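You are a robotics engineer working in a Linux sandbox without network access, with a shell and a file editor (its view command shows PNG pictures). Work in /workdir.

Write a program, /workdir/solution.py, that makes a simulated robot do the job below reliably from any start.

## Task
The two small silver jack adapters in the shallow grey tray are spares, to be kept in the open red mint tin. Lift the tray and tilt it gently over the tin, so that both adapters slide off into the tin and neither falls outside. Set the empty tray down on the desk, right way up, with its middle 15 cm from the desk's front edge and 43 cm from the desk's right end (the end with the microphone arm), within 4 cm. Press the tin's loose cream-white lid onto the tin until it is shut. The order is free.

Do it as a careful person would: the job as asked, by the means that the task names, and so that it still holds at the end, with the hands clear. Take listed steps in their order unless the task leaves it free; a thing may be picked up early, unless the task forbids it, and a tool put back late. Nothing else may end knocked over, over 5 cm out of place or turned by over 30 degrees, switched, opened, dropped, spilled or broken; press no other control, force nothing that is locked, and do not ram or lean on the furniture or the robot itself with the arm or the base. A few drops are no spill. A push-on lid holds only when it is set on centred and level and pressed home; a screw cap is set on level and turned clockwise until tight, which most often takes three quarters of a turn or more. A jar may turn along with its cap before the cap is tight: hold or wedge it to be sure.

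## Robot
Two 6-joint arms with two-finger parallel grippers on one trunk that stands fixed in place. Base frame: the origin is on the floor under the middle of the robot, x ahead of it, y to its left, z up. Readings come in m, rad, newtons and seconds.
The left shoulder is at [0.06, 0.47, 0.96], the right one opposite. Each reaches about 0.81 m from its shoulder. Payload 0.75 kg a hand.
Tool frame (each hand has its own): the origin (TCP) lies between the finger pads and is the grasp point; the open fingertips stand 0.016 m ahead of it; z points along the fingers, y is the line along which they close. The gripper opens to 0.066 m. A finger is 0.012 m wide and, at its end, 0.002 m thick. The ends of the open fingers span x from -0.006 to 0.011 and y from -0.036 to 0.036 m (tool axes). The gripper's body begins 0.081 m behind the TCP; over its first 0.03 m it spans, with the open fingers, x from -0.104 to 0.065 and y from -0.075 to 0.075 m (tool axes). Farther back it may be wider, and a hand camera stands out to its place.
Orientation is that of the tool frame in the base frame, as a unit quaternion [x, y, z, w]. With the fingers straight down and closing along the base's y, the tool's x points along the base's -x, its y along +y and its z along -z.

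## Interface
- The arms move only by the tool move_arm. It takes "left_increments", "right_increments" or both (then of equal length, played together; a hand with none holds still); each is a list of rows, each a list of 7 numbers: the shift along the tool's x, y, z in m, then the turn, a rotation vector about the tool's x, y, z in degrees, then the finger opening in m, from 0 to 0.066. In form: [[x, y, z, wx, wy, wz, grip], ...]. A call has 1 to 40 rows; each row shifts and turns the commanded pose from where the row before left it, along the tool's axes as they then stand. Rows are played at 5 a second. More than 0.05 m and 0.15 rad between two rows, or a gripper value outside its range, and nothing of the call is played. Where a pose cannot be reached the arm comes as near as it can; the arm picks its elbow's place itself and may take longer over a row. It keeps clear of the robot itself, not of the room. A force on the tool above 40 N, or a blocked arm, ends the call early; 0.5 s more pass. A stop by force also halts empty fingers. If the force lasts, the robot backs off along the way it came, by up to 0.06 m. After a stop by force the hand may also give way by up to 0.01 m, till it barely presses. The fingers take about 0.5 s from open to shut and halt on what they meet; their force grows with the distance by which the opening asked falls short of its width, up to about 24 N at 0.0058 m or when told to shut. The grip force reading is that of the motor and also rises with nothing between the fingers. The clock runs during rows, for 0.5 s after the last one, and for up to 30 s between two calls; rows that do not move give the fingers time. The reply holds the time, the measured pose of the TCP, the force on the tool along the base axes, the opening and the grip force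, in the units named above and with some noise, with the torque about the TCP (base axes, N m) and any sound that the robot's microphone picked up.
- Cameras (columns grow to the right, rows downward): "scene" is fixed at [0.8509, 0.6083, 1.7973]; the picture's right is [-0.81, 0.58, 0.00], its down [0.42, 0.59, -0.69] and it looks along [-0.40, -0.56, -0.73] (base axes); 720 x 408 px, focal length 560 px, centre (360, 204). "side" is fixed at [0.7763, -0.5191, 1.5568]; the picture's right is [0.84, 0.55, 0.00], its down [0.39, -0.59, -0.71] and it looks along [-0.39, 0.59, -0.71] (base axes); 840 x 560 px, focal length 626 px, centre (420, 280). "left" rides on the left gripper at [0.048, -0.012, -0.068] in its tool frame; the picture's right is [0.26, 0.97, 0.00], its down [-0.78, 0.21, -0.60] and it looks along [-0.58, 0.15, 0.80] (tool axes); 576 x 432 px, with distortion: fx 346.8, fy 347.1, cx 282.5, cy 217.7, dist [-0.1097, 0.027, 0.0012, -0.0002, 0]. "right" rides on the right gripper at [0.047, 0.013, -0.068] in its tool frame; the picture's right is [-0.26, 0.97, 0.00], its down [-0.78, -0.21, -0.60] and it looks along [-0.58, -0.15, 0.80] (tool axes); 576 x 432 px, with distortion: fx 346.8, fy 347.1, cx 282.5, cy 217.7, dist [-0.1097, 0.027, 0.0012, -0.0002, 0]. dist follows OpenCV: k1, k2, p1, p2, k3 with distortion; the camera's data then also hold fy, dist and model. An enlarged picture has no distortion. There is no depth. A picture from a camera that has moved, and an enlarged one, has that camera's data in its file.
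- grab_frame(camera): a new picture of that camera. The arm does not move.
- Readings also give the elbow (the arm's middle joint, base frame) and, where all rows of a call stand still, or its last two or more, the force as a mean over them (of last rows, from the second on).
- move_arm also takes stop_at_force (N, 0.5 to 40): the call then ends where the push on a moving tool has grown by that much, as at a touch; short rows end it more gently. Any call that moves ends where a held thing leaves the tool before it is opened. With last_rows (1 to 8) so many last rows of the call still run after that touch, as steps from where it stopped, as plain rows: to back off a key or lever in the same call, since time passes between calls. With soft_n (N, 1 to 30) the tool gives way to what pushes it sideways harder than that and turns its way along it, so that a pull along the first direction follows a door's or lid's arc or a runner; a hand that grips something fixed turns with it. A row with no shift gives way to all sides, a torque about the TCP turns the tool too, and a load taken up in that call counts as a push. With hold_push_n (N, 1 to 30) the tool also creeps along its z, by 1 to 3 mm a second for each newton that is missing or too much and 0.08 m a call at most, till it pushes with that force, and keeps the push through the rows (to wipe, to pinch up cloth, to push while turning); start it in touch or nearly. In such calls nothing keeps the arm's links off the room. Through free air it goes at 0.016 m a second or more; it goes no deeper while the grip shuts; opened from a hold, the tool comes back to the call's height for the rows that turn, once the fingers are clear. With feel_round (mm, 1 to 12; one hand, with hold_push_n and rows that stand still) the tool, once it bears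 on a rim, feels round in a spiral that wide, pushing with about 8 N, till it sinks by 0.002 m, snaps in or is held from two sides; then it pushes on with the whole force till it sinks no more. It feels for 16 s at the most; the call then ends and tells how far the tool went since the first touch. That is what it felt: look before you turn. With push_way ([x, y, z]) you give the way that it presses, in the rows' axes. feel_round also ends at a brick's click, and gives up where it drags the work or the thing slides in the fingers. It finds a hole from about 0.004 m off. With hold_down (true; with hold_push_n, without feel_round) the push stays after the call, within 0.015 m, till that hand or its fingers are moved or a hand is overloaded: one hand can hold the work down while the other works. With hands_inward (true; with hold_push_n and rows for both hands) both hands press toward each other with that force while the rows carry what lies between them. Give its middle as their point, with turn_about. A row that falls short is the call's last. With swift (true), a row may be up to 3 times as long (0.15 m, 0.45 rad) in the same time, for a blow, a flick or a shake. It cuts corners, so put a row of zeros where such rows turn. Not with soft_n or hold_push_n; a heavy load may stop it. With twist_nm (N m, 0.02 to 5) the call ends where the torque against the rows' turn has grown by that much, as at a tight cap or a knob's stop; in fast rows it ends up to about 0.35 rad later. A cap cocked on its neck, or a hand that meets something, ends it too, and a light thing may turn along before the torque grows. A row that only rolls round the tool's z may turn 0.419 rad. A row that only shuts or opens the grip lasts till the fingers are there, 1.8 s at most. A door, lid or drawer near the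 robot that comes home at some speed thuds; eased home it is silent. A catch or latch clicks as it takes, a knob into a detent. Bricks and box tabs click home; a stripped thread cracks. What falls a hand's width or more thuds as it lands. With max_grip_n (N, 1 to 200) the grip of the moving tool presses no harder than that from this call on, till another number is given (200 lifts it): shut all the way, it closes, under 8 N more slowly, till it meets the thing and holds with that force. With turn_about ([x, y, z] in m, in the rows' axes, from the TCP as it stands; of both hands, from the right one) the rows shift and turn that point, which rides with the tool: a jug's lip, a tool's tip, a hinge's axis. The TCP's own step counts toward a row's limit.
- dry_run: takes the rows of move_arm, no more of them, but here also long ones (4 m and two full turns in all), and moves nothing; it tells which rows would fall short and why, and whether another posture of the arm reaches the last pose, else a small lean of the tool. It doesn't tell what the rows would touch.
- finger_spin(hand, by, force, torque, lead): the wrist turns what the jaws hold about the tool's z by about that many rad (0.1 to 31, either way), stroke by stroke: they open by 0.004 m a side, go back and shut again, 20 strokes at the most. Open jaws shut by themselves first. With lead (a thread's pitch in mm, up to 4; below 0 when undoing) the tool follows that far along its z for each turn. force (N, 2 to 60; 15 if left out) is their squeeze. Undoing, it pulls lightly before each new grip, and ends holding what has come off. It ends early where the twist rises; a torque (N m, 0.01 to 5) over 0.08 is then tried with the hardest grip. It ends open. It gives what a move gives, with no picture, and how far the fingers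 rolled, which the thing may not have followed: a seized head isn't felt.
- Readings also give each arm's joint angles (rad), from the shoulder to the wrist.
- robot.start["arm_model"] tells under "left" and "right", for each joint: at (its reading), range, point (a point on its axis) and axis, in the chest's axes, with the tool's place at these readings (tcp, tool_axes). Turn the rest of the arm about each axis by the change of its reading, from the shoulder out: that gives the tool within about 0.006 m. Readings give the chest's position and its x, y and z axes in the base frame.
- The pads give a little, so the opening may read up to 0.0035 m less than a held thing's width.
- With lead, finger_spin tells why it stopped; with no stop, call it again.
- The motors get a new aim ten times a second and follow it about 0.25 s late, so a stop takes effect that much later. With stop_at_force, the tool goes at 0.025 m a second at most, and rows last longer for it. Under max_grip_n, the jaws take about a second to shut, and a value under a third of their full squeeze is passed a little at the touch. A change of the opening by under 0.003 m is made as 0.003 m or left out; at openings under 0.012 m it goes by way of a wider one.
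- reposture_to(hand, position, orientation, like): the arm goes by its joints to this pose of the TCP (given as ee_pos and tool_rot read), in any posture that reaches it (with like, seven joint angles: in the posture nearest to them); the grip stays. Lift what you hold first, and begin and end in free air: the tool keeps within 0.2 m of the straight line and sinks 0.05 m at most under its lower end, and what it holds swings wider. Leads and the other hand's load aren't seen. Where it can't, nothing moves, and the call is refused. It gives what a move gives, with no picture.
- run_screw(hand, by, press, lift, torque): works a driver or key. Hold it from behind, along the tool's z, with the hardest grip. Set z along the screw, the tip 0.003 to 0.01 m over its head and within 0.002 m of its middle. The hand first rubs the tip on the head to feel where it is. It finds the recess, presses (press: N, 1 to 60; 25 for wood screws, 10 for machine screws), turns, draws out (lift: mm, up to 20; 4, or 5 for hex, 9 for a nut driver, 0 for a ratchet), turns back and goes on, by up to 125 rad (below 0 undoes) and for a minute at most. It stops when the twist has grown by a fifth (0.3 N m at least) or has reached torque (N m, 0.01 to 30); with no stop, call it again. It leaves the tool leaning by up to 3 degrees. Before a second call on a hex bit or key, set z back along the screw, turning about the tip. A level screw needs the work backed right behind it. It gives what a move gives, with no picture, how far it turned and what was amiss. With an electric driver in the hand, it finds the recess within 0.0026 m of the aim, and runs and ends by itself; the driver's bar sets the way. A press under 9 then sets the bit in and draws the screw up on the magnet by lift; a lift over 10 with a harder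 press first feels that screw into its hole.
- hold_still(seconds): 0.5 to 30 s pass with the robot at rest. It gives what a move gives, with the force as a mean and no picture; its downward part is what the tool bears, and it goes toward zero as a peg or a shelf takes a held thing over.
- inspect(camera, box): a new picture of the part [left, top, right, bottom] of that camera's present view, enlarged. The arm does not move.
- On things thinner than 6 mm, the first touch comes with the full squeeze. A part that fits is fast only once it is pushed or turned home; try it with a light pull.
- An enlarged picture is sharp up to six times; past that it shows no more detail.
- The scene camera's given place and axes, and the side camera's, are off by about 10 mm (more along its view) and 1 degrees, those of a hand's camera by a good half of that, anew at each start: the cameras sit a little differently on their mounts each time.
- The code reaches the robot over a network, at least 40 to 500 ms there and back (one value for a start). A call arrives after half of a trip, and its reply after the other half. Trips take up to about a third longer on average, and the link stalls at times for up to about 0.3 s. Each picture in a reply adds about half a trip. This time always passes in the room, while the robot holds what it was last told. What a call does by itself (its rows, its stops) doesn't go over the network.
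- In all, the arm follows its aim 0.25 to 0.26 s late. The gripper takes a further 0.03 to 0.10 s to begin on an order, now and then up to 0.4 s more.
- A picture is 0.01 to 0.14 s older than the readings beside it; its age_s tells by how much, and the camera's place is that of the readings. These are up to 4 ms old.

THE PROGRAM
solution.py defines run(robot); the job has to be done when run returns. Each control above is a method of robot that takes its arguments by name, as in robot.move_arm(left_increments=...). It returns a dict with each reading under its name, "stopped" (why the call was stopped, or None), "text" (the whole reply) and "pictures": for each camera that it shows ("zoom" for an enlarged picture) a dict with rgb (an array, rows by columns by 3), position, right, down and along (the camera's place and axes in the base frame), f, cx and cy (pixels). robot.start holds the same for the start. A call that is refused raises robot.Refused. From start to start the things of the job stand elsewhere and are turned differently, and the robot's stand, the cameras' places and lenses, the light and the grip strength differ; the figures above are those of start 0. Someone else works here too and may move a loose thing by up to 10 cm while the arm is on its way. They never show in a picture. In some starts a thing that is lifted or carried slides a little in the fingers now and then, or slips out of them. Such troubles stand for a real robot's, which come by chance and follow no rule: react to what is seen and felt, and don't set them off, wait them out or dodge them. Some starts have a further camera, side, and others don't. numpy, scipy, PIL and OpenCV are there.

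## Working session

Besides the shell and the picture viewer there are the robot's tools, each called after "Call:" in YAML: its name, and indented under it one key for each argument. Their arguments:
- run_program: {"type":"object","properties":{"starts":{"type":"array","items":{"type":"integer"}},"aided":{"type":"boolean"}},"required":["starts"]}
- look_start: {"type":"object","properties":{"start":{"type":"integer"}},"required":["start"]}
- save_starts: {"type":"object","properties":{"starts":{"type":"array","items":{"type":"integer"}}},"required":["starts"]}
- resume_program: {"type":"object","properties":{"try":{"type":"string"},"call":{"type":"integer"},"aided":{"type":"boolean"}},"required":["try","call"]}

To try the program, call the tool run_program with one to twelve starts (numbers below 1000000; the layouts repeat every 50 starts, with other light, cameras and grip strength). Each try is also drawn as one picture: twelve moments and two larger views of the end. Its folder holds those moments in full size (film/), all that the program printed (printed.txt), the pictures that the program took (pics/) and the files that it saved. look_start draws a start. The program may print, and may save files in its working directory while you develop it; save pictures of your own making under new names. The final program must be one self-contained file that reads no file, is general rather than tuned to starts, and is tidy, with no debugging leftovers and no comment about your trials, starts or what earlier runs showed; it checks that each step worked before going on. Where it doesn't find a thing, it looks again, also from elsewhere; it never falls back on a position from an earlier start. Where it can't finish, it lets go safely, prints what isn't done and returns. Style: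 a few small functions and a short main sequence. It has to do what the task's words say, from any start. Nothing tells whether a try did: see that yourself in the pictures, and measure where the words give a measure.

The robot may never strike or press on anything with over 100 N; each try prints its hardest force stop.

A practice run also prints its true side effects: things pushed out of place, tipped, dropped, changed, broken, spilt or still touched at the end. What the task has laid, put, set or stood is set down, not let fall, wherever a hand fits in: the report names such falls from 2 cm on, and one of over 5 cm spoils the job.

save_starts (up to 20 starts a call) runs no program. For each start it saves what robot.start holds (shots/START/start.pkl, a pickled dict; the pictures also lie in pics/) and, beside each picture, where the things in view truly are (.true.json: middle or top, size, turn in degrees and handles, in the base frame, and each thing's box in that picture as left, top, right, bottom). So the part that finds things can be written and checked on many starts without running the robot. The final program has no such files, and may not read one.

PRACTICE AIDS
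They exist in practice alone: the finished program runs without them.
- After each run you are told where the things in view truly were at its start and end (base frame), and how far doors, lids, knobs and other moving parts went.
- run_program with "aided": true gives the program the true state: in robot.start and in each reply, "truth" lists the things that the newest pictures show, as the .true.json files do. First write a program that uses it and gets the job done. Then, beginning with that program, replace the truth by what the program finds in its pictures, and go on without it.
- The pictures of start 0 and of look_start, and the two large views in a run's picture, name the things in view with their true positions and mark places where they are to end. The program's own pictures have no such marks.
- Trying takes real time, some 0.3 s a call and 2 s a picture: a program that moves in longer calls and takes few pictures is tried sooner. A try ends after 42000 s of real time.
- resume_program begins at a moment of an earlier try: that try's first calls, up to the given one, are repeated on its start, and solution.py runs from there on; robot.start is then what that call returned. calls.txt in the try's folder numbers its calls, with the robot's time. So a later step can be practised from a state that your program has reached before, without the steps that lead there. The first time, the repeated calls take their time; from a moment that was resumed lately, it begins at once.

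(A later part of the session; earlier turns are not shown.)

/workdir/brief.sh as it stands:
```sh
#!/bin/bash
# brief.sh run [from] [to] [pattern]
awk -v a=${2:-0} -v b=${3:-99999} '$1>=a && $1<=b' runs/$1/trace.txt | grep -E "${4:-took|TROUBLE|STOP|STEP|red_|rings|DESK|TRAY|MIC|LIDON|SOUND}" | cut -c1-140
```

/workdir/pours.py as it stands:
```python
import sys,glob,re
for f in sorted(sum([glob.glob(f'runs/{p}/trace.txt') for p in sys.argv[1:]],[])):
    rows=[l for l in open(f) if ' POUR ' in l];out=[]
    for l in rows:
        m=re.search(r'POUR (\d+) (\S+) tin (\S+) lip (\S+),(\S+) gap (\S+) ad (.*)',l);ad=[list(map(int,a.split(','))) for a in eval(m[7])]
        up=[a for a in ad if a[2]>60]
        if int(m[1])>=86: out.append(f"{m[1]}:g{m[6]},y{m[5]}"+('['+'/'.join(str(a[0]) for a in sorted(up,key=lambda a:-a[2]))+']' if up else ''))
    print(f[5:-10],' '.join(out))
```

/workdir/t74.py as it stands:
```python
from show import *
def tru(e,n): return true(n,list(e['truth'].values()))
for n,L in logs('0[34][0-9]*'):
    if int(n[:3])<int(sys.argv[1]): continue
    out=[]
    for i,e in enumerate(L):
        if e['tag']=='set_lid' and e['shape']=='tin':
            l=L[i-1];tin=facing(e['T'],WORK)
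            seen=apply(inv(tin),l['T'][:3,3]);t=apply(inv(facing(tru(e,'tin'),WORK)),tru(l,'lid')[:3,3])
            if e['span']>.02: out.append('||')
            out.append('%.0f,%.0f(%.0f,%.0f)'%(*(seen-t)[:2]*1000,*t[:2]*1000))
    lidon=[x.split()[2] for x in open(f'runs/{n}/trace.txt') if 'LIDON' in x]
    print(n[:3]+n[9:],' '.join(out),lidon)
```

Call:
run_program:
  starts: [62,51,54,58,60,61,64,66,67,68,69,70]
  aided: true

```text
start 62: the program ran to its end; ended at 463 s after 328 calls; force stops 0; side effects: none; picture: runs/049_start62/film.png
truly, at the start (base frame, m): badge blank tray middle [0.45, -0.08, 0.807], turned -90.0 degrees; mint tin middle [0.467, 0.052, 0.835], turned -28.0 degrees; jack adapter middle [0.45, -0.096, 0.809], turned -90.0 degrees; jack adapter middle [0.459, -0.071, 0.809], turned -90.0 degrees; studio desk top [0.47, 0.09, 0.8], turned -90.0 degrees; microphone boom middle [0.472, -0.236, 1.223], turned to 45.0 degrees (shut -5.0, open 45.0); mint tin lid middle [0.45, 0.2, 0.806], turned -90.0 degrees; gate pedal footswitch middle [0.616, -0.092, 0.847], slid to -0.0 (shut 0.0, open 0.004)
truly, at the end (base frame, m): badge blank tray middle [0.429, -0.201, 0.807], turned -116.0 degrees; mint tin middle [0.465, 0.044, 0.835], turned -28.0 degrees; jack adapter middle [0.452, 0.033, 0.808], turned 153.0 degrees; jack adapter middle [0.46, 0.051, 0.808], turned -179.0 degrees; studio desk top [0.47, 0.09, 0.8], turned -90.0 degrees; microphone arm middle [0.345, -0.529, 0.965], turned to -20.0 degrees (shut -20.0, open 80.0); headphones middle [0.471, 0.445, 0.842], turned -70.0 degrees; computer mouse middle [0.39, -0.38, 0.679], turned -98.0 degrees; microphone boom middle [0.472, -0.236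, 1.223], turned to 45.0 degrees (shut -5.0, open 45.0); mint tin lid middle [0.465, 0.044, 0.876], turned -28.0 degrees; computer keyboard middle [0.359, 0.17, 0.667], turned -90.0 degrees; vocal microphone lead middle [0.498, -0.558, 0.824]; headphone lead middle [0.445, 0.623, 0.808]
truly, parts that move: microphone boom turns from -5 (shut) to 45 (open) degrees: 45 at the start, 45 to 45 on the way, 45 at the end; gate pedal footswitch slides from 0 (shut) to 4 (open) mm: -0 at the start, -0 to -0 on the way, -0 at the end; microphone arm turns from -20 (shut) to 80 (open) degrees: -20 at the start, -20 to -20 on the way, -20 at the end; down arrow key slides from 0 (shut) to 2 (open) mm: -0 at the start, -0 to -0 on the way, -0 at the end; right arrow key slides from 0 (shut) to 2 (open) mm: -0 at the start, -0 to -0 on the way, -0 at the end; space bar slides from 0 (shut) to 2 (open) mm: -0 at the start, -0 to -0 on the way, -0 at the end; right alt key slides from 0 (shut) to 2 (open) mm: -0 at the start, -0 to -0 on the way, -0 at the end; function key slides from 0 (shut) to 2 (open) mm: -0 at the start, -0 to -0 on the way, -0 at the end
The job is done.

start 51: the program ran to its end; ended at 456 s after 323 calls; force stops 0; side effects: none; picture: runs/049_start51/film.png
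truly, at the start (base frame, m): badge blank tray middle [0.5, -0.13, 0.807], turned -90.0 degrees; mint tin middle [0.579, 0.003, 0.835], turned 19.0 degrees; jack adapter middle [0.5, -0.146, 0.809], turned -90.0 degrees; jack adapter middle [0.509, -0.121, 0.809], turned -90.0 degrees; studio desk top [0.52, 0.04, 0.8], turned -90.0 degrees; microphone boom middle [0.522, -0.286, 1.223], turned to 45.0 degrees (shut -5.0, open 45.0); mint tin lid middle [0.5, 0.15, 0.806], turned -90.0 degrees
truly, at the end (base frame, m): badge blank tray middle [0.492, -0.234, 0.807], turned -114.0 degrees; mint tin middle [0.577, 0.007, 0.835], turned 21.0 degrees; jack adapter middle [0.596, 0.014, 0.818], turned 124.0 degrees; jack adapter middle [0.586, 0.008, 0.808], turned 158.0 degrees; studio desk top [0.52, 0.04, 0.8], turned -90.0 degrees; headphones middle [0.521, 0.395, 0.842], turned -70.0 degrees; microphone arm middle [0.395, -0.579, 0.965], turned to -20.0 degrees (shut -20.0, open 80.0); computer mouse middle [0.44, -0.43, 0.679], turned -98.0 degrees; microphone boom middle [0.522, -0.286, 1.223], turned to 45.0 degrees (shut -5.0, open 45.0); right arrow key middle [0.367, -0.041, 0.678], slid to -0.0 (shut 0.0, open 0.002); down arrow key middle [0.367, -0.022, 0.678], slid to -0.0 (shut 0.0, open 0.002); up arrow key middle [0.387, -0.022, 0.678], slid to -0.0 (shut 0.0, open 0.002); left arrow key middle [0.367, -0.002, 0.678], slid to -0.0 (shut 0.0, open 0.002); computer keyboard middle [0.409, 0.12, 0.667], turned -90.0 degrees; headphone lead middle [0.495, 0.573, 0.808]; semicolon key middle [0.412, 0.089, 0.678], slid to -0.0 (shut 0.0, open 0.002)
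truly, parts that move: microphone boom turns from -5 (shut) to 45 (open) degrees: 45 at the start, 45 to 45 on the way, 45 at the end; microphone arm turns from -20 (shut) to 80 (open) degrees: -20 at the start, -20 to -20 on the way, -20 at the end; function key slides from 0 (shut) to 2 (open) mm: -0 at the start, -0 to -0 on the way, -0 at the end; space bar slides from 0 (shut) to 2 (open) mm: -0 at the start, -0 to -0 on the way, -0 at the end; left alt key slides from 0 (shut) to 2 (open) mm: -0 at the start, -0 to -0 on the way, -0 at the end; left control key slides from 0 (shut) to 2 (open) mm: -0 at the start, -0 to -0 on the way, -0 at the end; right alt key slides from 0 (shut) to 2 (open) mm: -0 at the start, -0 to -0 on the way, -0 at the end; right control key slides from 0 (shut) to 2 (open) mm: -0 at the start, -0 to -0 on the way, -0 at the end
The job is done.

start 54: the program ran to its end; ended at 467 s after 382 calls; force stops 0; side effects: none; picture: runs/049_start54/film.png
truly, at the start (base frame, m): badge blank tray middle [0.4, -0.18, 0.807], turned -90.0 degrees; mint tin middle [0.514, 0.035, 0.835], turned 129.0 degrees; jack adapter middle [0.4, -0.196, 0.809], turned -90.0 degrees; jack adapter middle [0.409, -0.171, 0.809], turned -90.0 degrees; studio desk top [0.42, -0.01, 0.8], turned -90.0 degrees; microphone boom middle [0.422, -0.336, 1.223], turned to 45.0 degrees (shut -5.0, open 45.0); mint tin lid middle [0.4, 0.1, 0.806], turned -90.0 degrees; headphones middle [0.421, 0.345, 0.842], turned -70.0 degrees; gate pedal footswitch middle [0.566, -0.192, 0.847], slid to -0.0 (shut 0.0, open 0.004); preamp power switch middle [0.632, -0.29, 0.911], turned to 38.0 degrees (shut 0.0, open 38.0); chorus pedal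 footswitch middle [0.596, -0.117, 0.847], slid to -0.0 (shut 0.0, open 0.004); preamp phantom switch middle [0.632, -0.335, 0.902], turned to -0.0 degrees (shut 0.0, open 38.0); gate pedal middle [0.6, -0.195, 0.82], turned -95.0 degrees; gate pedal depth knob middle [0.633, -0.213, 0.848], turned to 108.0 degrees (shut 0.0, open 270.0); gate pedal level knob middle [0.635, -0.183, 0.848], turned to 108.0 degrees (shut 0.0, open 270.0)
truly, at the end (base frame, m): badge blank tray middle [0.382, -0.3, 0.807], turned -115.0 degrees; mint tin middle [0.584, 0.086, 0.835], turned 126.0 degrees; jack adapter middle [0.573, 0.08, 0.808], turned 128.0 degrees; jack adapter middle [0.587, 0.09, 0.808], turned 147.0 degrees; studio desk top [0.42, -0.01, 0.8], turned -90.0 degrees; headphones middle [0.421, 0.345, 0.842], turned -70.0 degrees; microphone boom middle [0.422, -0.336, 1.223], turned to 45.0 degrees (shut -5.0, open 45.0); headphone lead middle [0.395, 0.523, 0.808]; left control key middle [0.267, 0.236, 0.678], slid to -0.0 (shut 0.0, open 0.002); right arrow key middle [0.267, -0.091, 0.678], slid to -0.0 (shut 0.0, open 0.002); left alt key middle [0.267, 0.207, 0.678], slid to -0.0 (shut 0.0, open 0.002); function key middle [0.267, 0.182, 0.678], slid to -0.0 (shut 0.0, open 0.002); down arrow key middle [0.267, -0.072, 0.678], slid to -0.0 (shut 0.0, open 0.002); left arrow key middle [0.267, -0.052, 0.678], slid to -0.0 (shut 0.0, open 0.002); gate pedal footswitch middle [0.566, -0.192, 0.847], slid to -0.0 (shut 0.0, open 0.004); space bar middle [0.267, 0.11, 0.678], slid to -0.0 (shut 0.0, open 0.002)
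truly, parts that move: microphone boom turns from -5 (shut) to 45 (open) degrees: 45 at the start, 45 to 45 on the way, 45 at the end; gate pedal footswitch slides from 0 (shut) to 4 (open) mm: -0 at the start, -0 to -0 on the way, -0 at the end; preamp power switch turns from 0 (shut) to 38 (open) degrees: 38 at the start, 38 to 38 on the way, 38 at the end; chorus pedal footswitch slides from 0 (shut) to 4 (open) mm: -0 at the start, -0 to -0 on the way, -0 at the end; preamp phantom switch turns from 0 (shut) to 38 (open) degrees: -0 at the start, -0 to -0 on the way, -0 at the end; gate pedal depth knob turns from 0 (shut) to 270 (open) degrees: 108 at the start, 108 to 108 on the way, 108 at the end; gate pedal level knob turns from 0 (shut) to 270 (open) degrees: 108 at the start, 108 to 108 on the way, 108 at the end; right arrow key slides from 0 (shut) to 2 (open) mm: -0 at the start, -0 to -0 on the way, -0 at the end
Trouble: the tin is not seen where it should be.
The job is done.

start 58: the program ran to its end; ended at 373 s after 324 calls; force stops 0; side effects: none; picture: runs/049_start58/film.png
truly, at the start (base frame, m): badge blank tray middle [0.4, -0.13, 0.807], turned -90.0 degrees; mint tin middle [0.53, 0.101, 0.835], turned 176.0 degrees; jack adapter middle [0.4, -0.146, 0.809], turned -90.0 degrees; jack adapter middle [0.409, -0.121, 0.809], turned -90.0 degrees; studio desk top [0.42, 0.04, 0.8], turned -90.0 degrees; microphone boom middle [0.422, -0.286, 1.223], turned to 45.0 degrees (shut -5.0, open 45.0); mint tin lid middle [0.4, 0.15, 0.806], turned -90.0 degrees; headphones middle [0.421, 0.395, 0.842], turned -70.0 degrees; gate pedal footswitch middle [0.566, -0.142, 0.847], slid to -0.0 (shut 0.0, open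 0.004); chorus pedal footswitch middle [0.596, -0.067, 0.847], slid to -0.0 (shut 0.0, open 0.004); preamp power switch middle [0.632, -0.239, 0.911], turned to 38.0 degrees (shut 0.0, open 38.0)
truly, at the end (base frame, m): badge blank tray middle [0.385, -0.232, 0.807], turned -116.0 degrees; mint tin middle [0.532, 0.095, 0.835], turned 175.0 degrees; jack adapter middle [0.514, 0.081, 0.827], turned 3.0 degrees; jack adapter middle [0.536, 0.086, 0.808], turned 156.0 degrees; studio desk top [0.42, 0.04, 0.8], turned -90.0 degrees; headphones middle [0.421, 0.395, 0.842], turned -70.0 degrees; microphone arm middle [0.295, -0.579, 0.965], turned to -20.0 degrees (shut -20.0, open 80.0); microphone boom middle [0.422, -0.286, 1.223], turned to 45.0 degrees (shut -5.0, open 45.0); headphone lead middle [0.395, 0.573, 0.808]; right arrow key middle [0.267, -0.041, 0.678], slid to -0.0 (shut 0.0, open 0.002); mint tin lid middle [0.532, 0.095, 0.876], turned -4.0 degrees; gate pedal footswitch middle [0.566, -0.142, 0.847], slid to -0.0 (shut 0.0, open 0.004); down arrow key middle [0.267, -0.022, 0.678], slid to -0.0 (shut 0.0, open 0.002); computer keyboard middle [0.309, 0.12, 0.667], turned -90.0 degrees; right alt key middle [0.267, 0.084, 0.678], slid to -0.0 (shut 0.0, open 0.002); left arrow key middle [0.267, -0.002, 0.678], slid to -0.0 (shut 0.0, open 0.002)
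truly, parts that move: microphone boom turns from -5 (shut) to 45 (open) degrees: 45 at the start, 45 to 45 on the way, 45 at the end; gate pedal footswitch slides from 0 (shut) to 4 (open) mm: -0 at the start, -0 to -0 on the way, -0 at the end; chorus pedal footswitch slides from 0 (shut) to 4 (open) mm: -0 at the start, -0 to -0 on the way, -0 at the end; preamp power switch turns from 0 (shut) to 38 (open) degrees: 38 at the start, 38 to 38 on the way, 38 at the end; microphone arm turns from -20 (shut) to 80 (open) degrees: -20 at the start, -20 to -20 on the way, -20 at the end; monitor controller mono switch turns from 0 (shut) to 38 (open) degrees: -0 at the start, -0 to -0 on the way, -0 at the end; function key slides from 0 (shut) to 2 (open) mm: -0 at the start, -0 to -0 on the way, -0 at the end; left alt key slides from 0 (shut) to 2 (open) mm: -0 at the start, -0 to -0 on the way, -0 at the end
The job is done.

start 60: the program ran to its end; ended at 454 s after 342 calls; force stops 0; side effects: none; picture: runs/049_start60/film.png
truly, at the start (base frame, m): badge blank tray middle [0.4, -0.13, 0.807], turned -90.0 degrees; mint tin middle [0.321, 0.052, 0.835], turned 168.0 degrees; jack adapter middle [0.4, -0.146, 0.809], turned -90.0 degrees; jack adapter middle [0.409, -0.121, 0.809], turned -90.0 degrees; studio desk top [0.42, 0.04, 0.8], turned -90.0 degrees; microphone boom middle [0.422, -0.286, 1.223], turned to 45.0 degrees (shut -5.0, open 45.0); mint tin lid middle [0.4, 0.15, 0.806], turned -90.0 degrees; gate pedal footswitch middle [0.566, -0.142, 0.847], slid to -0.0 (shut 0.0, open 0.004); headphones middle [0.421, 0.394, 0.842], turned -70.0 degrees; preamp power switch middle [0.632, -0.24, 0.911], turned to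 38.0 degrees (shut 0.0, open 38.0); chorus pedal footswitch middle [0.596, -0.067, 0.847], slid to -0.0 (shut 0.0, open 0.004)
truly, at the end (base frame, m): badge blank tray middle [0.387, -0.265, 0.807], turned -115.0 degrees; mint tin middle [0.302, 0.032, 0.835], turned 168.0 degrees; jack adapter middle [0.296, 0.034, 0.808], turned 25.0 degrees; jack adapter middle [0.312, 0.028, 0.808], turned -146.0 degrees; studio desk top [0.42, 0.04, 0.8], turned -90.0 degrees; headphones middle [0.421, 0.394, 0.842], turned -70.0 degrees; microphone arm middle [0.294, -0.579, 0.965], turned to -20.0 degrees (shut -20.0, open 80.0); mint tin lid middle [0.302, 0.032, 0.876], turned -10.0 degrees; microphone boom middle [0.422, -0.286, 1.223], turned to 45.0 degrees (shut -5.0, open 45.0); left control key middle [0.267, 0.286, 0.678], slid to -0.0 (shut 0.0, open 0.002); left alt key middle [0.267, 0.257, 0.678], slid to -0.0 (shut 0.0, open 0.002); function key middle [0.267, 0.232, 0.678], slid to -0.0 (shut 0.0, open 0.002); space bar middle [0.267, 0.16, 0.678], slid to -0.0 (shut 0.0, open 0.002); headphone lead middle [0.396, 0.573, 0.808]; right arrow key middle [0.267, -0.041, 0.678], slid to -0.0 (shut 0.0, open 0.002); gate pedal footswitch middle [0.566, -0.142, 0.847], slid to -0.0 (shut 0.0, open 0.004)
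truly, parts that move: microphone boom turns from -5 (shut) to 45 (open) degrees: 45 at the start, 45 to 45 on the way, 45 at the end; gate pedal footswitch slides from 0 (shut) to 4 (open) mm: -0 at the start, -0 to -0 on the way, -0 at the end; preamp power switch turns from 0 (shut) to 38 (open) degrees: 38 at the start, 38 to 38 on the way, 38 at the end; chorus pedal footswitch slides from 0 (shut) to 4 (open) mm: -0 at the start, -0 to -0 on the way, -0 at the end; microphone arm turns from -20 (shut) to 80 (open) degrees: -20 at the start, -20 to -20 on the way, -20 at the end; right arrow key slides from 0 (shut) to 2 (open) mm: -0 at the start, -0 to -0 on the way, -0 at the end; down arrow key slides from 0 (shut) to 2 (open) mm: -0 at the start, -0 to -0 on the way, -0 at the end; function key slides from 0 (shut) to 2 (open) mm: -0 at the start, -0 to -0 on the way, -0 at the end
The job is done.

start 61: the program ran to its end; ended at 476 s after 359 calls; force stops 0; side effects: none; picture: runs/049_start61/film.png
truly, at the start (base frame, m): badge blank tray middle [0.45, -0.13, 0.807], turned -90.0 degrees; mint tin middle [0.356, 0.04, 0.835], turned 73.0 degrees; jack adapter middle [0.45, -0.146, 0.809], turned -90.0 degrees; jack adapter middle [0.459, -0.121, 0.809], turned -90.0 degrees; studio desk top [0.47, 0.04, 0.8], turned -90.0 degrees; microphone boom middle [0.472, -0.286, 1.223], turned to 45.0 degrees (shut -5.0, open 45.0); mint tin lid middle [0.45, 0.15, 0.806], turned -90.0 degrees; headphones middle [0.471, 0.394, 0.842], turned -70.0 degrees
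truly, at the end (base frame, m): badge blank tray middle [0.439, -0.232, 0.807], turned -111.0 degrees; mint tin middle [0.387, -0.01, 0.835], turned 63.0 degrees; jack adapter middle [0.396, -0.02, 0.808], turned 56.0 degrees; jack adapter middle [0.372, -0.007, 0.808], turned 68.0 degrees; studio desk top [0.47, 0.04, 0.8], turned -90.0 degrees; headphones middle [0.471, 0.394, 0.842], turned -70.0 degrees; microphone arm middle [0.344, -0.579, 0.965], turned to -20.0 degrees (shut -20.0, open 80.0); mint tin lid middle [0.387, -0.01, 0.876], turned -113.0 degrees; microphone boom middle [0.472, -0.286, 1.223], turned to 45.0 degrees (shut -5.0, open 45.0); computer mouse middle [0.39, -0.43, 0.679], turned -98.0 degrees; right arrow key middle [0.317, -0.041, 0.678], slid to -0.0 (shut 0.0, open 0.002); up arrow key middle [0.337, -0.022, 0.678], slid to -0.0 (shut 0.0, open 0.002); computer keyboard middle [0.359, 0.12, 0.667], turned -90.0 degrees; headphone lead middle [0.446, 0.573, 0.808]; gate pedal footswitch middle [0.616, -0.142, 0.847], slid to -0.0 (shut 0.0, open 0.004); vocal microphone lead middle [0.498, -0.608, 0.824]
truly, parts that move: microphone boom turns from -5 (shut) to 45 (open) degrees: 45 at the start, 45 to 45 on the way, 45 at the end; microphone arm turns from -20 (shut) to 80 (open) degrees: -20 at the start, -20 to -20 on the way, -20 at the end; function key slides from 0 (shut) to 2 (open) mm: -0 at the start, -0 to -0 on the way, -0 at the end; space bar slides from 0 (shut) to 2 (open) mm: -0 at the start, -0 to -0 on the way, -0 at the end; left alt key slides from 0 (shut) to 2 (open) mm: -0 at the start, -0 to -0 on the way, -0 at the end; x key slides from 0 (shut) to 2 (open) mm: -0 at the start, -0 to -0 on the way, -0 at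 the end; right alt key slides from 0 (shut) to 2 (open) mm: -0 at the start, -0 to -0 on the way, -0 at the end; right control key slides from 0 (shut) to 2 (open) mm: -0 at the start, -0 to -0 on the way, -0 at the end
Trouble: the tin is not seen where it should be.
The job is done.

start 64: the program ran to its end; ended at 499 s after 326 calls; force stops 0; side effects: none; picture: runs/049_start64/film.png
truly, at the start (base frame, m): badge blank tray middle [0.45, -0.13, 0.807], turned -90.0 degrees; mint tin middle [0.557, 0.056, 0.835], turned -96.0 degrees; jack adapter middle [0.45, -0.146, 0.809], turned -90.0 degrees; jack adapter middle [0.459, -0.121, 0.809], turned -90.0 degrees; studio desk top [0.47, 0.04, 0.8], turned -90.0 degrees; microphone boom middle [0.472, -0.286, 1.223], turned to 45.0 degrees (shut -5.0, open 45.0); mint tin lid middle [0.45, 0.15, 0.806], turned -90.0 degrees; headphones middle [0.471, 0.395, 0.842], turned -70.0 degrees; gate pedal footswitch middle [0.616, -0.142, 0.847], slid to -0.0 (shut 0.0, open 0.004)
truly, at the end (base frame, m): badge blank tray middle [0.443, -0.248, 0.807], turned -112.0 degrees; mint tin middle [0.558, 0.052, 0.835], turned -96.0 degrees; jack adapter middle [0.556, 0.045, 0.814], turned 103.0 degrees; jack adapter middle [0.56, 0.061, 0.808], turned -144.0 degrees; studio desk top [0.47, 0.04, 0.8], turned -90.0 degrees; headphones middle [0.471, 0.395, 0.842], turned -70.0 degrees; microphone arm middle [0.345, -0.579, 0.965], turned to -20.0 degrees (shut -20.0, open 80.0); microphone boom middle [0.472, -0.286, 1.223], turned to 45.0 degrees (shut -5.0, open 45.0); computer mouse middle [0.39, -0.43, 0.679], turned -98.0 degrees; right arrow key middle [0.317, -0.041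, 0.678], slid to -0.0 (shut 0.0, open 0.002); headphone lead middle [0.445, 0.573, 0.808]; up arrow key middle [0.337, -0.022, 0.678], slid to -0.0 (shut 0.0, open 0.002); computer keyboard middle [0.359, 0.12, 0.667], turned -90.0 degrees; mint tin lid middle [0.558, 0.052, 0.876], turned -96.0 degrees; gate pedal footswitch middle [0.616, -0.142, 0.847], slid to -0.0 (shut 0.0, open 0.004)
truly, parts that move: microphone boom turns from -5 (shut) to 45 (open) degrees: 45 at the start, 45 to 45 on the way, 45 at the end; gate pedal footswitch slides from 0 (shut) to 4 (open) mm: -0 at the start, -0 to -0 on the way, -0 at the end; microphone arm turns from -20 (shut) to 80 (open) degrees: -20 at the start, -20 to -20 on the way, -20 at the end; right arrow key slides from 0 (shut) to 2 (open) mm: -0 at the start, -0 to -0 on the way, -0 at the end; function key slides from 0 (shut) to 2 (open) mm: -0 at the start, -0 to -0 on the way, -0 at the end; c key slides from 0 (shut) to 2 (open) mm: -0 at the start, -0 to -0 on the way, -0 at the end; v key slides from 0 (shut) to 2 (open) mm: -0 at the start, -0 to -0 on the way, -0 at the end; left alt key slides from 0 (shut) to 2 (open) mm: -0 at the start, -0 to -0 on the way, -0 at the end
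The job is done.

start 66: the program ran to its end; ended at 710 s after 474 calls; force stops 0; side effects: none; picture: runs/049_start66/film.png
truly, at the start (base frame, m): badge blank tray middle [0.4, -0.13, 0.807], turned -90.0 degrees; mint tin middle [0.359, 0.052, 0.835], turned 101.0 degrees; jack adapter middle [0.4, -0.146, 0.809], turned -90.0 degrees; jack adapter middle [0.409, -0.121, 0.809], turned -90.0 degrees; studio desk top [0.42, 0.04, 0.8], turned -90.0 degrees; microphone boom middle [0.422, -0.286, 1.223], turned to 45.0 degrees (shut -5.0, open 45.0); mint tin lid middle [0.4, 0.15, 0.806], turned -90.0 degrees; gate pedal footswitch middle [0.566, -0.142, 0.847], slid to -0.0 (shut 0.0, open 0.004); headphones middle [0.421, 0.394, 0.842], turned -70.0 degrees; pick box lid middle [0.62, 0.015, 0.849], turned -78.0 degrees; preamp power switch middle [0.632, -0.24, 0.911], turned to 38.0 degrees (shut 0.0, open 38.0); chorus pedal footswitch middle [0.596, -0.067, 0.847], slid to -0.0 (shut 0.0, open 0.004)
truly, at the end (base frame, m): badge blank tray middle [0.382, -0.236, 0.807], turned -120.0 degrees; mint tin middle [0.355, 0.056, 0.835], turned 100.0 degrees; jack adapter middle [0.352, 0.075, 0.819], turned -158.0 degrees; jack adapter middle [0.363, 0.052, 0.808], turned 111.0 degrees; studio desk top [0.42, 0.04, 0.8], turned -90.0 degrees; headphones middle [0.421, 0.394, 0.842], turned -70.0 degrees; mint tin lid middle [0.355, 0.056, 0.876], turned -76.0 degrees; microphone arm middle [0.294, -0.579, 0.965], turned to -20.0 degrees (shut -20.0, open 80.0); microphone boom middle [0.422, -0.286, 1.223], turned to 45.0 degrees (shut -5.0, open 45.0); headphone lead middle [0.396, 0.573, 0.808]; right arrow key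 middle [0.267, -0.041, 0.678], slid to -0.0 (shut 0.0, open 0.002); down arrow key middle [0.267, -0.022, 0.678], slid to -0.0 (shut 0.0, open 0.002); gate pedal footswitch middle [0.566, -0.142, 0.847], slid to -0.0 (shut 0.0, open 0.004); computer keyboard middle [0.309, 0.12, 0.667], turned -90.0 degrees; left arrow key middle [0.267, -0.002, 0.678], slid to -0.0 (shut 0.0, open 0.002); preamp phantom switch middle [0.632, -0.285, 0.902], turned to -0.0 degrees (shut 0.0, open 38.0)
truly, parts that move: microphone boom turns from -5 (shut) to 45 (open) degrees: 45 at the start, 45 to 45 on the way, 45 at the end; gate pedal footswitch slides from 0 (shut) to 4 (open) mm: -0 at the start, -0 to -0 on the way, -0 at the end; preamp power switch turns from 0 (shut) to 38 (open) degrees: 38 at the start, 38 to 38 on the way, 38 at the end; chorus pedal footswitch slides from 0 (shut) to 4 (open) mm: -0 at the start, -0 to -0 on the way, -0 at the end; microphone arm turns from -20 (shut) to 80 (open) degrees: -20 at the start, -20 to -20 on the way, -20 at the end; function key slides from 0 (shut) to 2 (open) mm: -0 at the start, -0 to -0 on the way, -0 at the end; space bar slides from 0 (shut) to 2 (open) mm: -0 at the start, -0 to -0 on the way, -0 at the end; left alt key slides from 0 (shut) to 2 (open) mm: -0 at the start, -0 to -0 on the way, -0 at the end
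Trouble: the right arm has stopped in row 8 (right hand): the held thing left the tool; the commanded pose is now the measured one.
The job is done.

start 67: the program ran to its end; ended at 472 s after 316 calls; force stops 0; side effects: none; picture: runs/049_start67/film.png
truly, at the start (base frame, m): badge blank tray middle [0.45, -0.18, 0.807], turned -90.0 degrees; mint tin middle [0.551, 0.077, 0.835], turned 104.0 degrees; jack adapter middle [0.45, -0.196, 0.809], turned -90.0 degrees; jack adapter middle [0.459, -0.171, 0.809], turned -90.0 degrees; studio desk top [0.47, -0.01, 0.8], turned -90.0 degrees; microphone boom middle [0.472, -0.336, 1.223], turned to 45.0 degrees (shut -5.0, open 45.0); mint tin lid middle [0.45, 0.1, 0.806], turned -90.0 degrees; headphones middle [0.471, 0.345, 0.842], turned -70.0 degrees
truly, at the end (base frame, m): badge blank tray middle [0.426, -0.284, 0.807], turned -114.0 degrees; mint tin middle [0.567, 0.075, 0.835], turned 100.0 degrees; jack adapter middle [0.551, 0.075, 0.808], turned 99.0 degrees; jack adapter middle [0.57, 0.081, 0.808], turned 122.0 degrees; studio desk top [0.47, -0.01, 0.8], turned -90.0 degrees; headphones middle [0.471, 0.345, 0.842], turned -70.0 degrees; microphone boom middle [0.472, -0.336, 1.223], turned to 45.0 degrees (shut -5.0, open 45.0); right arrow key middle [0.317, -0.091, 0.678], slid to -0.0 (shut 0.0, open 0.002); headphone lead middle [0.445, 0.523, 0.808]; function key middle [0.317, 0.182, 0.678], slid to -0.0 (shut 0.0, open 0.002); down arrow key middle [0.317, -0.072, 0.678], slid to -0.0 (shut 0.0, open 0.002); up arrow key middle [0.337, -0.072, 0.678], slid to -0.0 (shut 0.0, open 0.002); left arrow key middle [0.317, -0.052, 0.678], slid to -0.0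 (shut 0.0, open 0.002); computer mouse middle [0.39, -0.48, 0.679], turned -98.0 degrees; space bar middle [0.317, 0.11, 0.678], slid to -0.0 (shut 0.0, open 0.002); right shift key middle [0.341, -0.006, 0.678], slid to -0.0 (shut 0.0, open 0.002)
truly, parts that move: microphone boom turns from -5 (shut) to 45 (open) degrees: 45 at the start, 45 to 45 on the way, 45 at the end; right arrow key slides from 0 (shut) to 2 (open) mm: -0 at the start, -0 to -0 on the way, -0 at the end; down arrow key slides from 0 (shut) to 2 (open) mm: -0 at the start, -0 to -0 on the way, -0 at the end; left arrow key slides from 0 (shut) to 2 (open) mm: -0 at the start, -0 to -0 on the way, -0 at the end; left alt key slides from 0 (shut) to 2 (open) mm: -0 at the start, -0 to -0 on the way, -0 at the end; left control key slides from 0 (shut) to 2 (open) mm: -0 at the start, -0 to -0 on the way, -0 at the end; function key slides from 0 (shut) to 2 (open) mm: -0 at the start, -0 to -0 on the way, -0 at the end; left shift key slides from 0 (shut) to 2 (open) mm: -0 at the start, -0 to -0 on the way, -0 at the end
The job is done.

start 68: the program ran to its end; ended at 392 s after 321 calls; force stops 0; side effects: none; picture: runs/049_start68/film.png
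truly, at the start (base frame, m): badge blank tray middle [0.5, -0.13, 0.807], turned -90.0 degrees; mint tin middle [0.422, 0.06, 0.835], turned 8.0 degrees; jack adapter middle [0.5, -0.146, 0.809], turned -90.0 degrees; jack adapter middle [0.509, -0.121, 0.809], turned -90.0 degrees; studio desk top [0.52, 0.04, 0.8], turned -90.0 degrees; microphone boom middle [0.522, -0.286, 1.223], turned to 45.0 degrees (shut -5.0, open 45.0); mint tin lid middle [0.5, 0.15, 0.806], turned -90.0 degrees; microphone arm middle [0.394, -0.579, 0.965], turned to -20.0 degrees (shut -20.0, open 80.0); headphones middle [0.521, 0.394, 0.842], turned -70.0 degrees
truly, at the end (base frame, m): badge blank tray middle [0.484, -0.25, 0.807], turned -114.0 degrees; mint tin middle [0.421, 0.051, 0.835], turned 7.0 degrees; jack adapter middle [0.422, 0.054, 0.808], turned 153.0 degrees; jack adapter middle [0.405, 0.037, 0.827], turned 47.0 degrees; studio desk top [0.52, 0.04, 0.8], turned -90.0 degrees; headphones middle [0.521, 0.394, 0.842], turned -70.0 degrees; mint tin lid middle [0.421, 0.051, 0.876], turned 8.0 degrees; microphone arm middle [0.394, -0.579, 0.965], turned to -20.0 degrees (shut -20.0, open 80.0); microphone boom middle [0.522, -0.286, 1.223], turned to 45.0 degrees (shut -5.0, open 45.0); computer mouse middle [0.44, -0.43, 0.679], turned -98.0 degrees; right arrow key middle [0.367, -0.041, 0.678], slid to -0.0 (shut 0.0, open 0.002); down arrow key middle [0.367, -0.022, 0.678], slid to -0.0 (shut 0.0, open 0.002); up arrow key middle [0.387, -0.022, 0.678], slid to -0.0 (shut 0.0, open 0.002); headphone lead middle [0.496, 0.573, 0.808]; computer keyboard middle [0.409, 0.12, 0.667], turned -90.0 degrees; left arrow key middle [0.367, -0.002, 0.678],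 slid to -0.0 (shut 0.0, open 0.002)
truly, parts that move: microphone boom turns from -5 (shut) to 45 (open) degrees: 45 at the start, 45 to 45 on the way, 45 at the end; microphone arm turns from -20 (shut) to 80 (open) degrees: -20 at the start, -20 to -20 on the way, -20 at the end; function key slides from 0 (shut) to 2 (open) mm: -0 at the start, -0 to -0 on the way, -0 at the end; space bar slides from 0 (shut) to 2 (open) mm: -0 at the start, -0 to -0 on the way, -0 at the end; left alt key slides from 0 (shut) to 2 (open) mm: -0 at the start, -0 to -0 on the way, -0 at the end; left control key slides from 0 (shut) to 2 (open) mm: -0 at the start, -0 to -0 on the way, -0 at the end; right alt key slides from 0 (shut) to 2 (open) mm: -0 at the start, -0 to -0 on the way, -0 at the end; right control key slides from 0 (shut) to 2 (open) mm: -0 at the start, -0 to -0 on the way, -0 at the end
The job is done.

start 69: the program ran to its end; ended at 433 s after 349 calls; force stops 0; side effects: none; picture: runs/049_start69/film.png
truly, at the start (base frame, m): badge blank tray middle [0.45, -0.13, 0.807], turned -90.0 degrees; mint tin middle [0.354, 0.059, 0.835], turned 120.0 degrees; jack adapter middle [0.45, -0.146, 0.809], turned -90.0 degrees; jack adapter middle [0.459, -0.121, 0.809], turned -90.0 degrees; studio desk top [0.47, 0.04, 0.8], turned -90.0 degrees; microphone boom middle [0.472, -0.286, 1.223], turned to 45.0 degrees (shut -5.0, open 45.0); mint tin lid middle [0.45, 0.15, 0.806], turned -90.0 degrees; headphones middle [0.471, 0.395, 0.842], turned -70.0 degrees; gate pedal footswitch middle [0.616, -0.142, 0.847], slid to -0.0 (shut 0.0, open 0.004)
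truly, at the end (base frame, m): badge blank tray middle [0.448, -0.243, 0.807], turned -110.0 degrees; mint tin middle [0.347, -0.012, 0.835], turned 117.0 degrees; jack adapter middle [0.351, -0.008, 0.808], turned 117.0 degrees; jack adapter middle [0.34, -0.023, 0.808], turned 123.0 degrees; studio desk top [0.47, 0.04, 0.8], turned -90.0 degrees; headphones middle [0.471, 0.395, 0.842], turned -70.0 degrees; mint tin lid middle [0.347, -0.012, 0.876], turned -63.0 degrees; microphone arm middle [0.345, -0.579, 0.965], turned to -20.0 degrees (shut -20.0, open 80.0); microphone boom middle [0.472, -0.286, 1.223], turned to 45.0 degrees (shut -5.0, open 45.0); right arrow key middle [0.317, -0.041, 0.678], slid to -0.0 (shut 0.0, open 0.002); down arrow key middle [0.317, -0.022, 0.678], slid to -0.0 (shut 0.0, open 0.002); headphone lead middle [0.445, 0.573, 0.808]; left arrow key middle [0.317, -0.002, 0.678], slid to -0.0 (shut 0.0, open 0.002); computer keyboard middle [0.359, 0.12, 0.667], turned -90.0 degrees; right control key middle [0.317, 0.054, 0.678], slid to -0.0 (shut 0.0, open 0.002); gate pedal footswitch middle [0.616, -0.142, 0.847], slid to -0.0 (shut 0.0, open 0.004)
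truly, parts that move: microphone boom turns from -5 (shut) to 45 (open) degrees: 45 at the start, 45 to 45 on the way, 45 at the end; gate pedal footswitch slides from 0 (shut) to 4 (open) mm: -0 at the start, -0 to -0 on the way, -0 at the end; microphone arm turns from -20 (shut) to 80 (open) degrees: -20 at the start, -20 to -20 on the way, -20 at the end; function key slides from 0 (shut) to 2 (open) mm: -0 at the start, -0 to -0 on the way, -0 at the end; left alt key slides from 0 (shut) to 2 (open) mm: -0 at the start, -0 to -0 on the way, -0 at the end; c key slides from 0 (shut) to 2 (open) mm: -0 at the start, -0 to -0 on the way, -0 at the end; v key slides from 0 (shut) to 2 (open) mm: -0 at the start, -0 to -0 on the way, -0 at the end; x key slides from 0 (shut) to 2 (open) mm: -0 at the start, -0 to -0 on the way, -0 at the end
Trouble: the tin is not seen where it should be.
The job is done.

start 70: the program ran to its end; ended at 404 s after 337 calls; force stops 0; side effects: none; picture: runs/049_start70/film.png
truly, at the start (base frame, m): badge blank tray middle [0.4, -0.08, 0.807], turned -90.0 degrees; mint tin middle [0.358, 0.068, 0.835], turned -51.0 degrees; jack adapter middle [0.4, -0.096, 0.809], turned -90.0 degrees; jack adapter middle [0.409, -0.071, 0.809], turned -90.0 degrees; studio desk top [0.42, 0.09, 0.8], turned -90.0 degrees; microphone boom middle [0.422, -0.236, 1.223], turned to 45.0 degrees (shut -5.0, open 45.0); mint tin lid middle [0.4, 0.2, 0.806], turned -90.0 degrees; gate pedal footswitch middle [0.566, -0.092, 0.847], slid to -0.0 (shut 0.0, open 0.004); headphones middle [0.421, 0.444, 0.842], turned -70.0 degrees; preamp power switch middle [0.632, -0.19, 0.911], turned to 38.0 degrees (shut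 0.0, open 38.0); chorus pedal footswitch middle [0.596, -0.017, 0.847], slid to -0.0 (shut 0.0, open 0.004)
truly, at the end (base frame, m): badge blank tray middle [0.387, -0.177, 0.807], turned -116.0 degrees; mint tin middle [0.358, 0.065, 0.835], turned -53.0 degrees; jack adapter middle [0.344, 0.06, 0.808], turned 132.0 degrees; jack adapter middle [0.369, 0.068, 0.808], turned -68.0 degrees; studio desk top [0.42, 0.09, 0.8], turned -90.0 degrees; headphones middle [0.421, 0.444, 0.842], turned -70.0 degrees; microphone arm middle [0.294, -0.529, 0.965], turned to -20.0 degrees (shut -20.0, open 80.0); mint tin lid middle [0.358, 0.065, 0.876], turned -53.0 degrees; microphone boom middle [0.422, -0.236, 1.223], turned to 45.0 degrees (shut -5.0, open 45.0); right alt key middle [0.267, 0.134, 0.678], slid to -0.0 (shut 0.0, open 0.002); computer keyboard middle [0.309, 0.17, 0.667], turned -90.0 degrees; right control key middle [0.267, 0.104, 0.678], slid to -0.0 (shut 0.0, open 0.002); vocal microphone lead middle [0.448, -0.558, 0.824]; right arrow key middle [0.267, 0.009, 0.678], slid to -0.0 (shut 0.0, open 0.002); gate pedal footswitch middle [0.566, -0.092, 0.847], slid to -0.0 (shut 0.0, open 0.004); headphone lead middle [0.396, 0.623, 0.808]
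truly, parts that move: microphone boom turns from -5 (shut) to 45 (open) degrees: 45 at the start, 45 to 45 on the way, 45 at the end; gate pedal footswitch slides from 0 (shut) to 4 (open) mm: -0 at the start, -0 to -0 on the way, -0 at the end; preamp power switch turns from 0 (shut) to 38 (open) degrees: 38 at the start, 38 to 38 on the way, 38 at the end; chorus pedal footswitch slides from 0 (shut) to 4 (open) mm: -0 at the start, -0 to -0 on the way, -0 at the end; microphone arm turns from -20 (shut) to 80 (open) degrees: -20 at the start, -20 to -20 on the way, -20 at the end; space bar slides from 0 (shut) to 2 (open) mm: -0 at the start, -0 to -0 on the way, -0 at the end; function key slides from 0 (shut) to 2 (open) mm: -0 at the start, -0 to -0 on the way, -0 at the end; right alt key slides from 0 (shut) to 2 (open) mm: -0 at the start, -0 to -0 on the way, -0 at the end
The job is done.
```

```bash
cd /workdir; ls runs | tail -3; ls runs/049_start66; for s in 54 61 69; do echo == $s; grep -E "tin [01]\.|TROUBLE" runs/049_start$s/trace.txt | cut -c1-100 | grep -B2 -A2 TROUBLE; done; echo; ./brief.sh 049_start66 | head -50
```

```text
049_start68
049_start69
049_start70
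calls.txt
film
film.png
log.pkl
moves.txt
pics
printed.txt
solution.py
trace.txt
== 54
75 #18 examine tin 0.90 522,22,799/4,-1,-57 G -10,5,-1 E 5,-14,-1/-6
77 #19 take tin 0.08 507,13,795/4,-1,-57 G -14,-9,-4 E -64,-84,-5/-6
77 take TROUBLE the tin is not seen where it should be
87 #22 examine tin 0.77 581,77,805/4,-1,-57 G -22,19,5 E 9,-20,5/-6
90 #23 examine tin 0.87 576,84,800/-4,1,124 G -16,7,0 E 5,-13,0/-5
== 61
77 #18 examine tin 0.99 364,48,785/-2,-7,65 G 11,-4,-15 E 5,5,-15/-8
79 #19 take tin 0.10 348,32,789/-2,-6,65 G -15,-16,4 E -42,44,-11/-9
79 take TROUBLE the tin is not seen where it should be
89 #22 examine tin 0.97 389,-17,783/-2,-6,67 G 13,-2,-17 E -2,-5,-18/-7
92 #23 examine tin 0.92 398,-12,788/-2,-7,67 G 6,2,-12 E 7,0,-12/-7
== 69
76 #18 examine tin 0.95 361,42,801/-3,2,116 G -12,13,1 E 4,-16,1/-4
78 #19 take tin 0.11 352,28,815/4,-2,-65 G -9,-14,14 E 5,30,15/-3
78 take TROUBLE the tin is not seen where it should be
88 #22 examine tin 0.88 346,-18,802/-4,2,114 G -12,23,2 E -1,-16,2/-4
91 #23 examine tin 0.95 348,-21,801/-3,3,114 G -12,13,1 E 2,-18,1/-4

15 view_desk TROUBLE the tray is not seen standing near its place
22 view_desk TROUBLE the tray is not seen standing near its place
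29 view_desk TROUBLE the tray is not seen standing near its place
36 view_desk TROUBLE the tray is not seen standing near its place
43 view_desk TROUBLE the tray is not seen standing near its place
48 DESK (30, 0.21, 0.65, 0.013) tray rel 162,546,0/0,0,90 true 160,550
52 TRAY miss False true 160,550
59 view_desk TROUBLE the tray is not seen standing near its place
64 DESK (28, 0.25, 0.55, 0.022) tray rel 162,544,-0/0,0,89 true 160,550
74 ==== STEP survey True [('tin', '359,52,800', 101), ('lid', '400,150,800', -90)]
80 TRAY miss 110,39,0/0,0,29 true 160,550
95 took tray right lean 20 to 395,-232,800/0,0,65
114 TRAY miss -10,5,0/0,0,-0 true 136,430
124 took tin left lean 20 to 430,-0,800/0,0,-95
162 took tray right lean 25 to 475,11,947/-65,-0,87
168 STOP right elbow 129 stopped in row 8 (right hand): the held thing left the tool; the commanded pose 
168 move TROUBLE the right arm has stopped in row 8 (right hand): the held thing left the tool; the commanded pose is now the measured one
188 TRAY miss -22,5,0/0,0,-4 true 130,419
202 took tray right lean 20 to 395,-232,800/0,0,65
218 TRAY miss 5,5,0/0,0,-0 true 144,443
243 took tray right lean 25 to 474,9,947/-65,0,87
356 TRAY miss 4,7,0/0,0,-1 true 142,444
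361 #95 rings 5
362 ==== STEP fill_tin True [('tin', '433,3,800', 83), ('lid', '400,150,800', -90)]
366 TRAY miss 5,7,0/0,0,-1 true 142,444
366 ==== STEP place_tray True [('tin', '433,3,800', 83), ('lid', '400,150,800', -90)]
383 took lid left lean 20 to 430,12,895/0,0,-92
420 LIDON -0,0,71/0,0,3
436 SOUND heard: snap
441 ==== STEP shut_tin True [('tin', '431,4,800', 78), ('lid', '431,4,870', -98)]
454 took lid left lean 20 to 359,65,870/0,0,-73
473 ==== STEP return_tin True [('tin', '355,56,800', 100), ('lid', '355,56,870', -76)]
```

```bash
cd /workdir; python3 - <<'E'
import numpy as np
R={62:((.47,.09),(.429,-.201)),51:((.52,.04),(.492,-.234)),54:((.42,-.01),(.382,-.3)),58:((.42,.04),(.385,-.232)),60:((.42,.04),(.387,-.265)),61:((.47,.04),(.439,-.232)),64:((.47,.04),(.443,-.248)),66:((.42,.04),(.382,-.236)),67:((.47,-.01),(.426,-.284)),68:((.52,.04),(.484,-.25)),69:((.47,.04),(.448,-.243)),70:((.42,.09),(.387,-.177))}
for s,(d,t) in R.items(): e=(np.array(t)-np.array(d)+[.03,.29])*1000;print(s,e.round(),round(np.hypot(*e)),end='; ')
E
echo; python3 pours.py '04[89]*' | cut -c1-170; python3 t74.py 49 | tail -20 | cut -c1-150
```

```text
62 [-11.  -1.] 11; 51 [ 2. 16.] 16; 54 [-8.  0.] 8; 58 [-5. 18.] 19; 60 [ -3. -15.] 15; 61 [-1. 18.] 18; 64 [3. 2.] 4; 66 [-8. 14.] 16; 67 [-14.  16.] 21; 68 [-6.  0.] 6; 69 [8. 7.] 11; 70 [-3. 23.] 23; 
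048_start32 86:g14,y-10[9/-20] 93:g16,y-8[-19] 100:g13,y-9[-18] 107:g20,y-8 114:g15,y-8 120:g17,y-7
048_start35 86:g3,y-13[-4/-32] 86:g13,y-10[3/-25] 93:g7,y-14[-27] 100:g13,y-13[-27] 107:g8,y-14[-22] 114:g12,y-12 120:g12,y-12
048_start50 86:g11,y-9[2/-28] 93:g13,y-8[-20] 93:g12,y-11[-31] 100:g11,y-11[-30] 107:g13,y-7[-18] 114:g13,y-9 120:g14,y-8
048_start52 86:g11,y-13[1/-27] 93:g10,y-14[-26] 100:g12,y-12[-26] 107:g14,y-10 114:g14,y-9 120:g12,y-9
048_start53 86:g9,y-12[1/-28] 93:g8,y-13[-27] 100:g8,y-13[-28] 107:g11,y-14[-18] 114:g12,y-12 120:g14,y-12
048_start55 86:g9,y-11[5/-25] 93:g9,y-12[-27] 100:g11,y-11[-25] 107:g9,y-13[-17] 114:g13,y-10 120:g14,y-11
048_start56 86:g8,y-12[0/-27] 93:g8,y-11[1/-26] 100:g9,y-11[2/-26] 107:g10,y-12[-15] 114:g13,y-10 120:g12,y-10
048_start57 86:g9,y-12[-4/-32] 93:g9,y-12[-31] 100:g14,y-10[-28] 107:g16,y-11[-18] 114:g14,y-8 120:g15,y-8
048_start59 86:g5,y-15[-10/-40] 93:g8,y-16[-38] 100:g8,y-16[-35] 100:g13,y-14[-29] 107:g11,y-15[-23] 114:g14,y-14 120:g14,y-12
048_start62 
048_start63 86:g9,y-9[6/-22] 93:g13,y-11[-19] 100:g10,y-11[-23] 107:g13,y-12[-11] 114:g14,y-12 120:g12,y-11
048_start65 86:g8,y-14[7/-23] 93:g12,y-13[-21] 100:g13,y-10[-20] 107:g12,y-9[-14] 114:g11,y-12 120:g14,y-11
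049_start51 86:g12,y-12[5/-25] 93:g4,y-11[-28] 93:g16,y-14[-26] 100:g7,y-13[-28] 107:g12,y-12[-19] 114:g12,y-10 120:g15,y-11
049_start54 86:g7,y-12[4/-24] 93:g9,y-12[-21] 100:g9,y-13[-20] 107:g12,y-11[-11] 114:g14,y-11 120:g9,y-10
049_start58 86:g10,y-12[-4/-32] 93:g8,y-13[-30] 100:g12,y-13[-29] 107:g12,y-10[-19] 114:g14,y-11 120:g11,y-11
049_start60 86:g10,y-13[3/-26] 93:g10,y-11[-25] 100:g12,y-10[-23] 107:g10,y-10[-15] 114:g12,y-10 120:g12,y-10
049_start61 86:g13,y-10[3/-25] 93:g12,y-8[-22] 100:g12,y-9[-24] 107:g13,y-9[-16] 114:g13,y-10 120:g11,y-9
049_start62 86:g10,y-14[4/-25] 93:g11,y-15[-26] 100:g14,y-11[-23] 107:g12,y-11[-18] 114:g14,y-11 120:g14,y-11 120:g14,y-5
049_start64 86:g6,y-7[-2/-31] 93:g11,y-9[-28] 100:g11,y-9[-26] 107:g13,y-8[-17] 114:g13,y-10 120:g14,y-11
049_start66 86:g8,y-17[0/-32] 86:g8,y-11[5/-29] 93:g10,y-16[6/-28] 100:g11,y-14[6/-28] 100:g18,y-8[13/-21] 107:g13,y-7 114:g12,y-10 120:g13,y-12
049_start67 86:g9,y-11[1/-27] 93:g10,y-12[-26] 100:g14,y-11[-24] 107:g12,y-11[-17] 114:g14,y-12 120:g15,y-10
049_start68 86:g9,y-12[0/-27] 93:g9,y-14[-28] 100:g8,y-13[-28] 107:g11,y-13[-19] 114:g11,y-13 120:g9,y-12
049_start69 86:g12,y-11[5/-25] 93:g13,y-9[-18] 100:g13,y-7[-19] 107:g19,y-9 107:g10,y-10 114:g11,y-12 120:g15,y-7
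049_start70 86:g7,y-12[-6/-33] 93:g3,y-14[-31] 93:g14,y-10[-26] 100:g8,y-12[-28] 100:g13,y-11[-25] 107:g11,y-12[-21] 114:g12,y-12 120:g9,y-12
```

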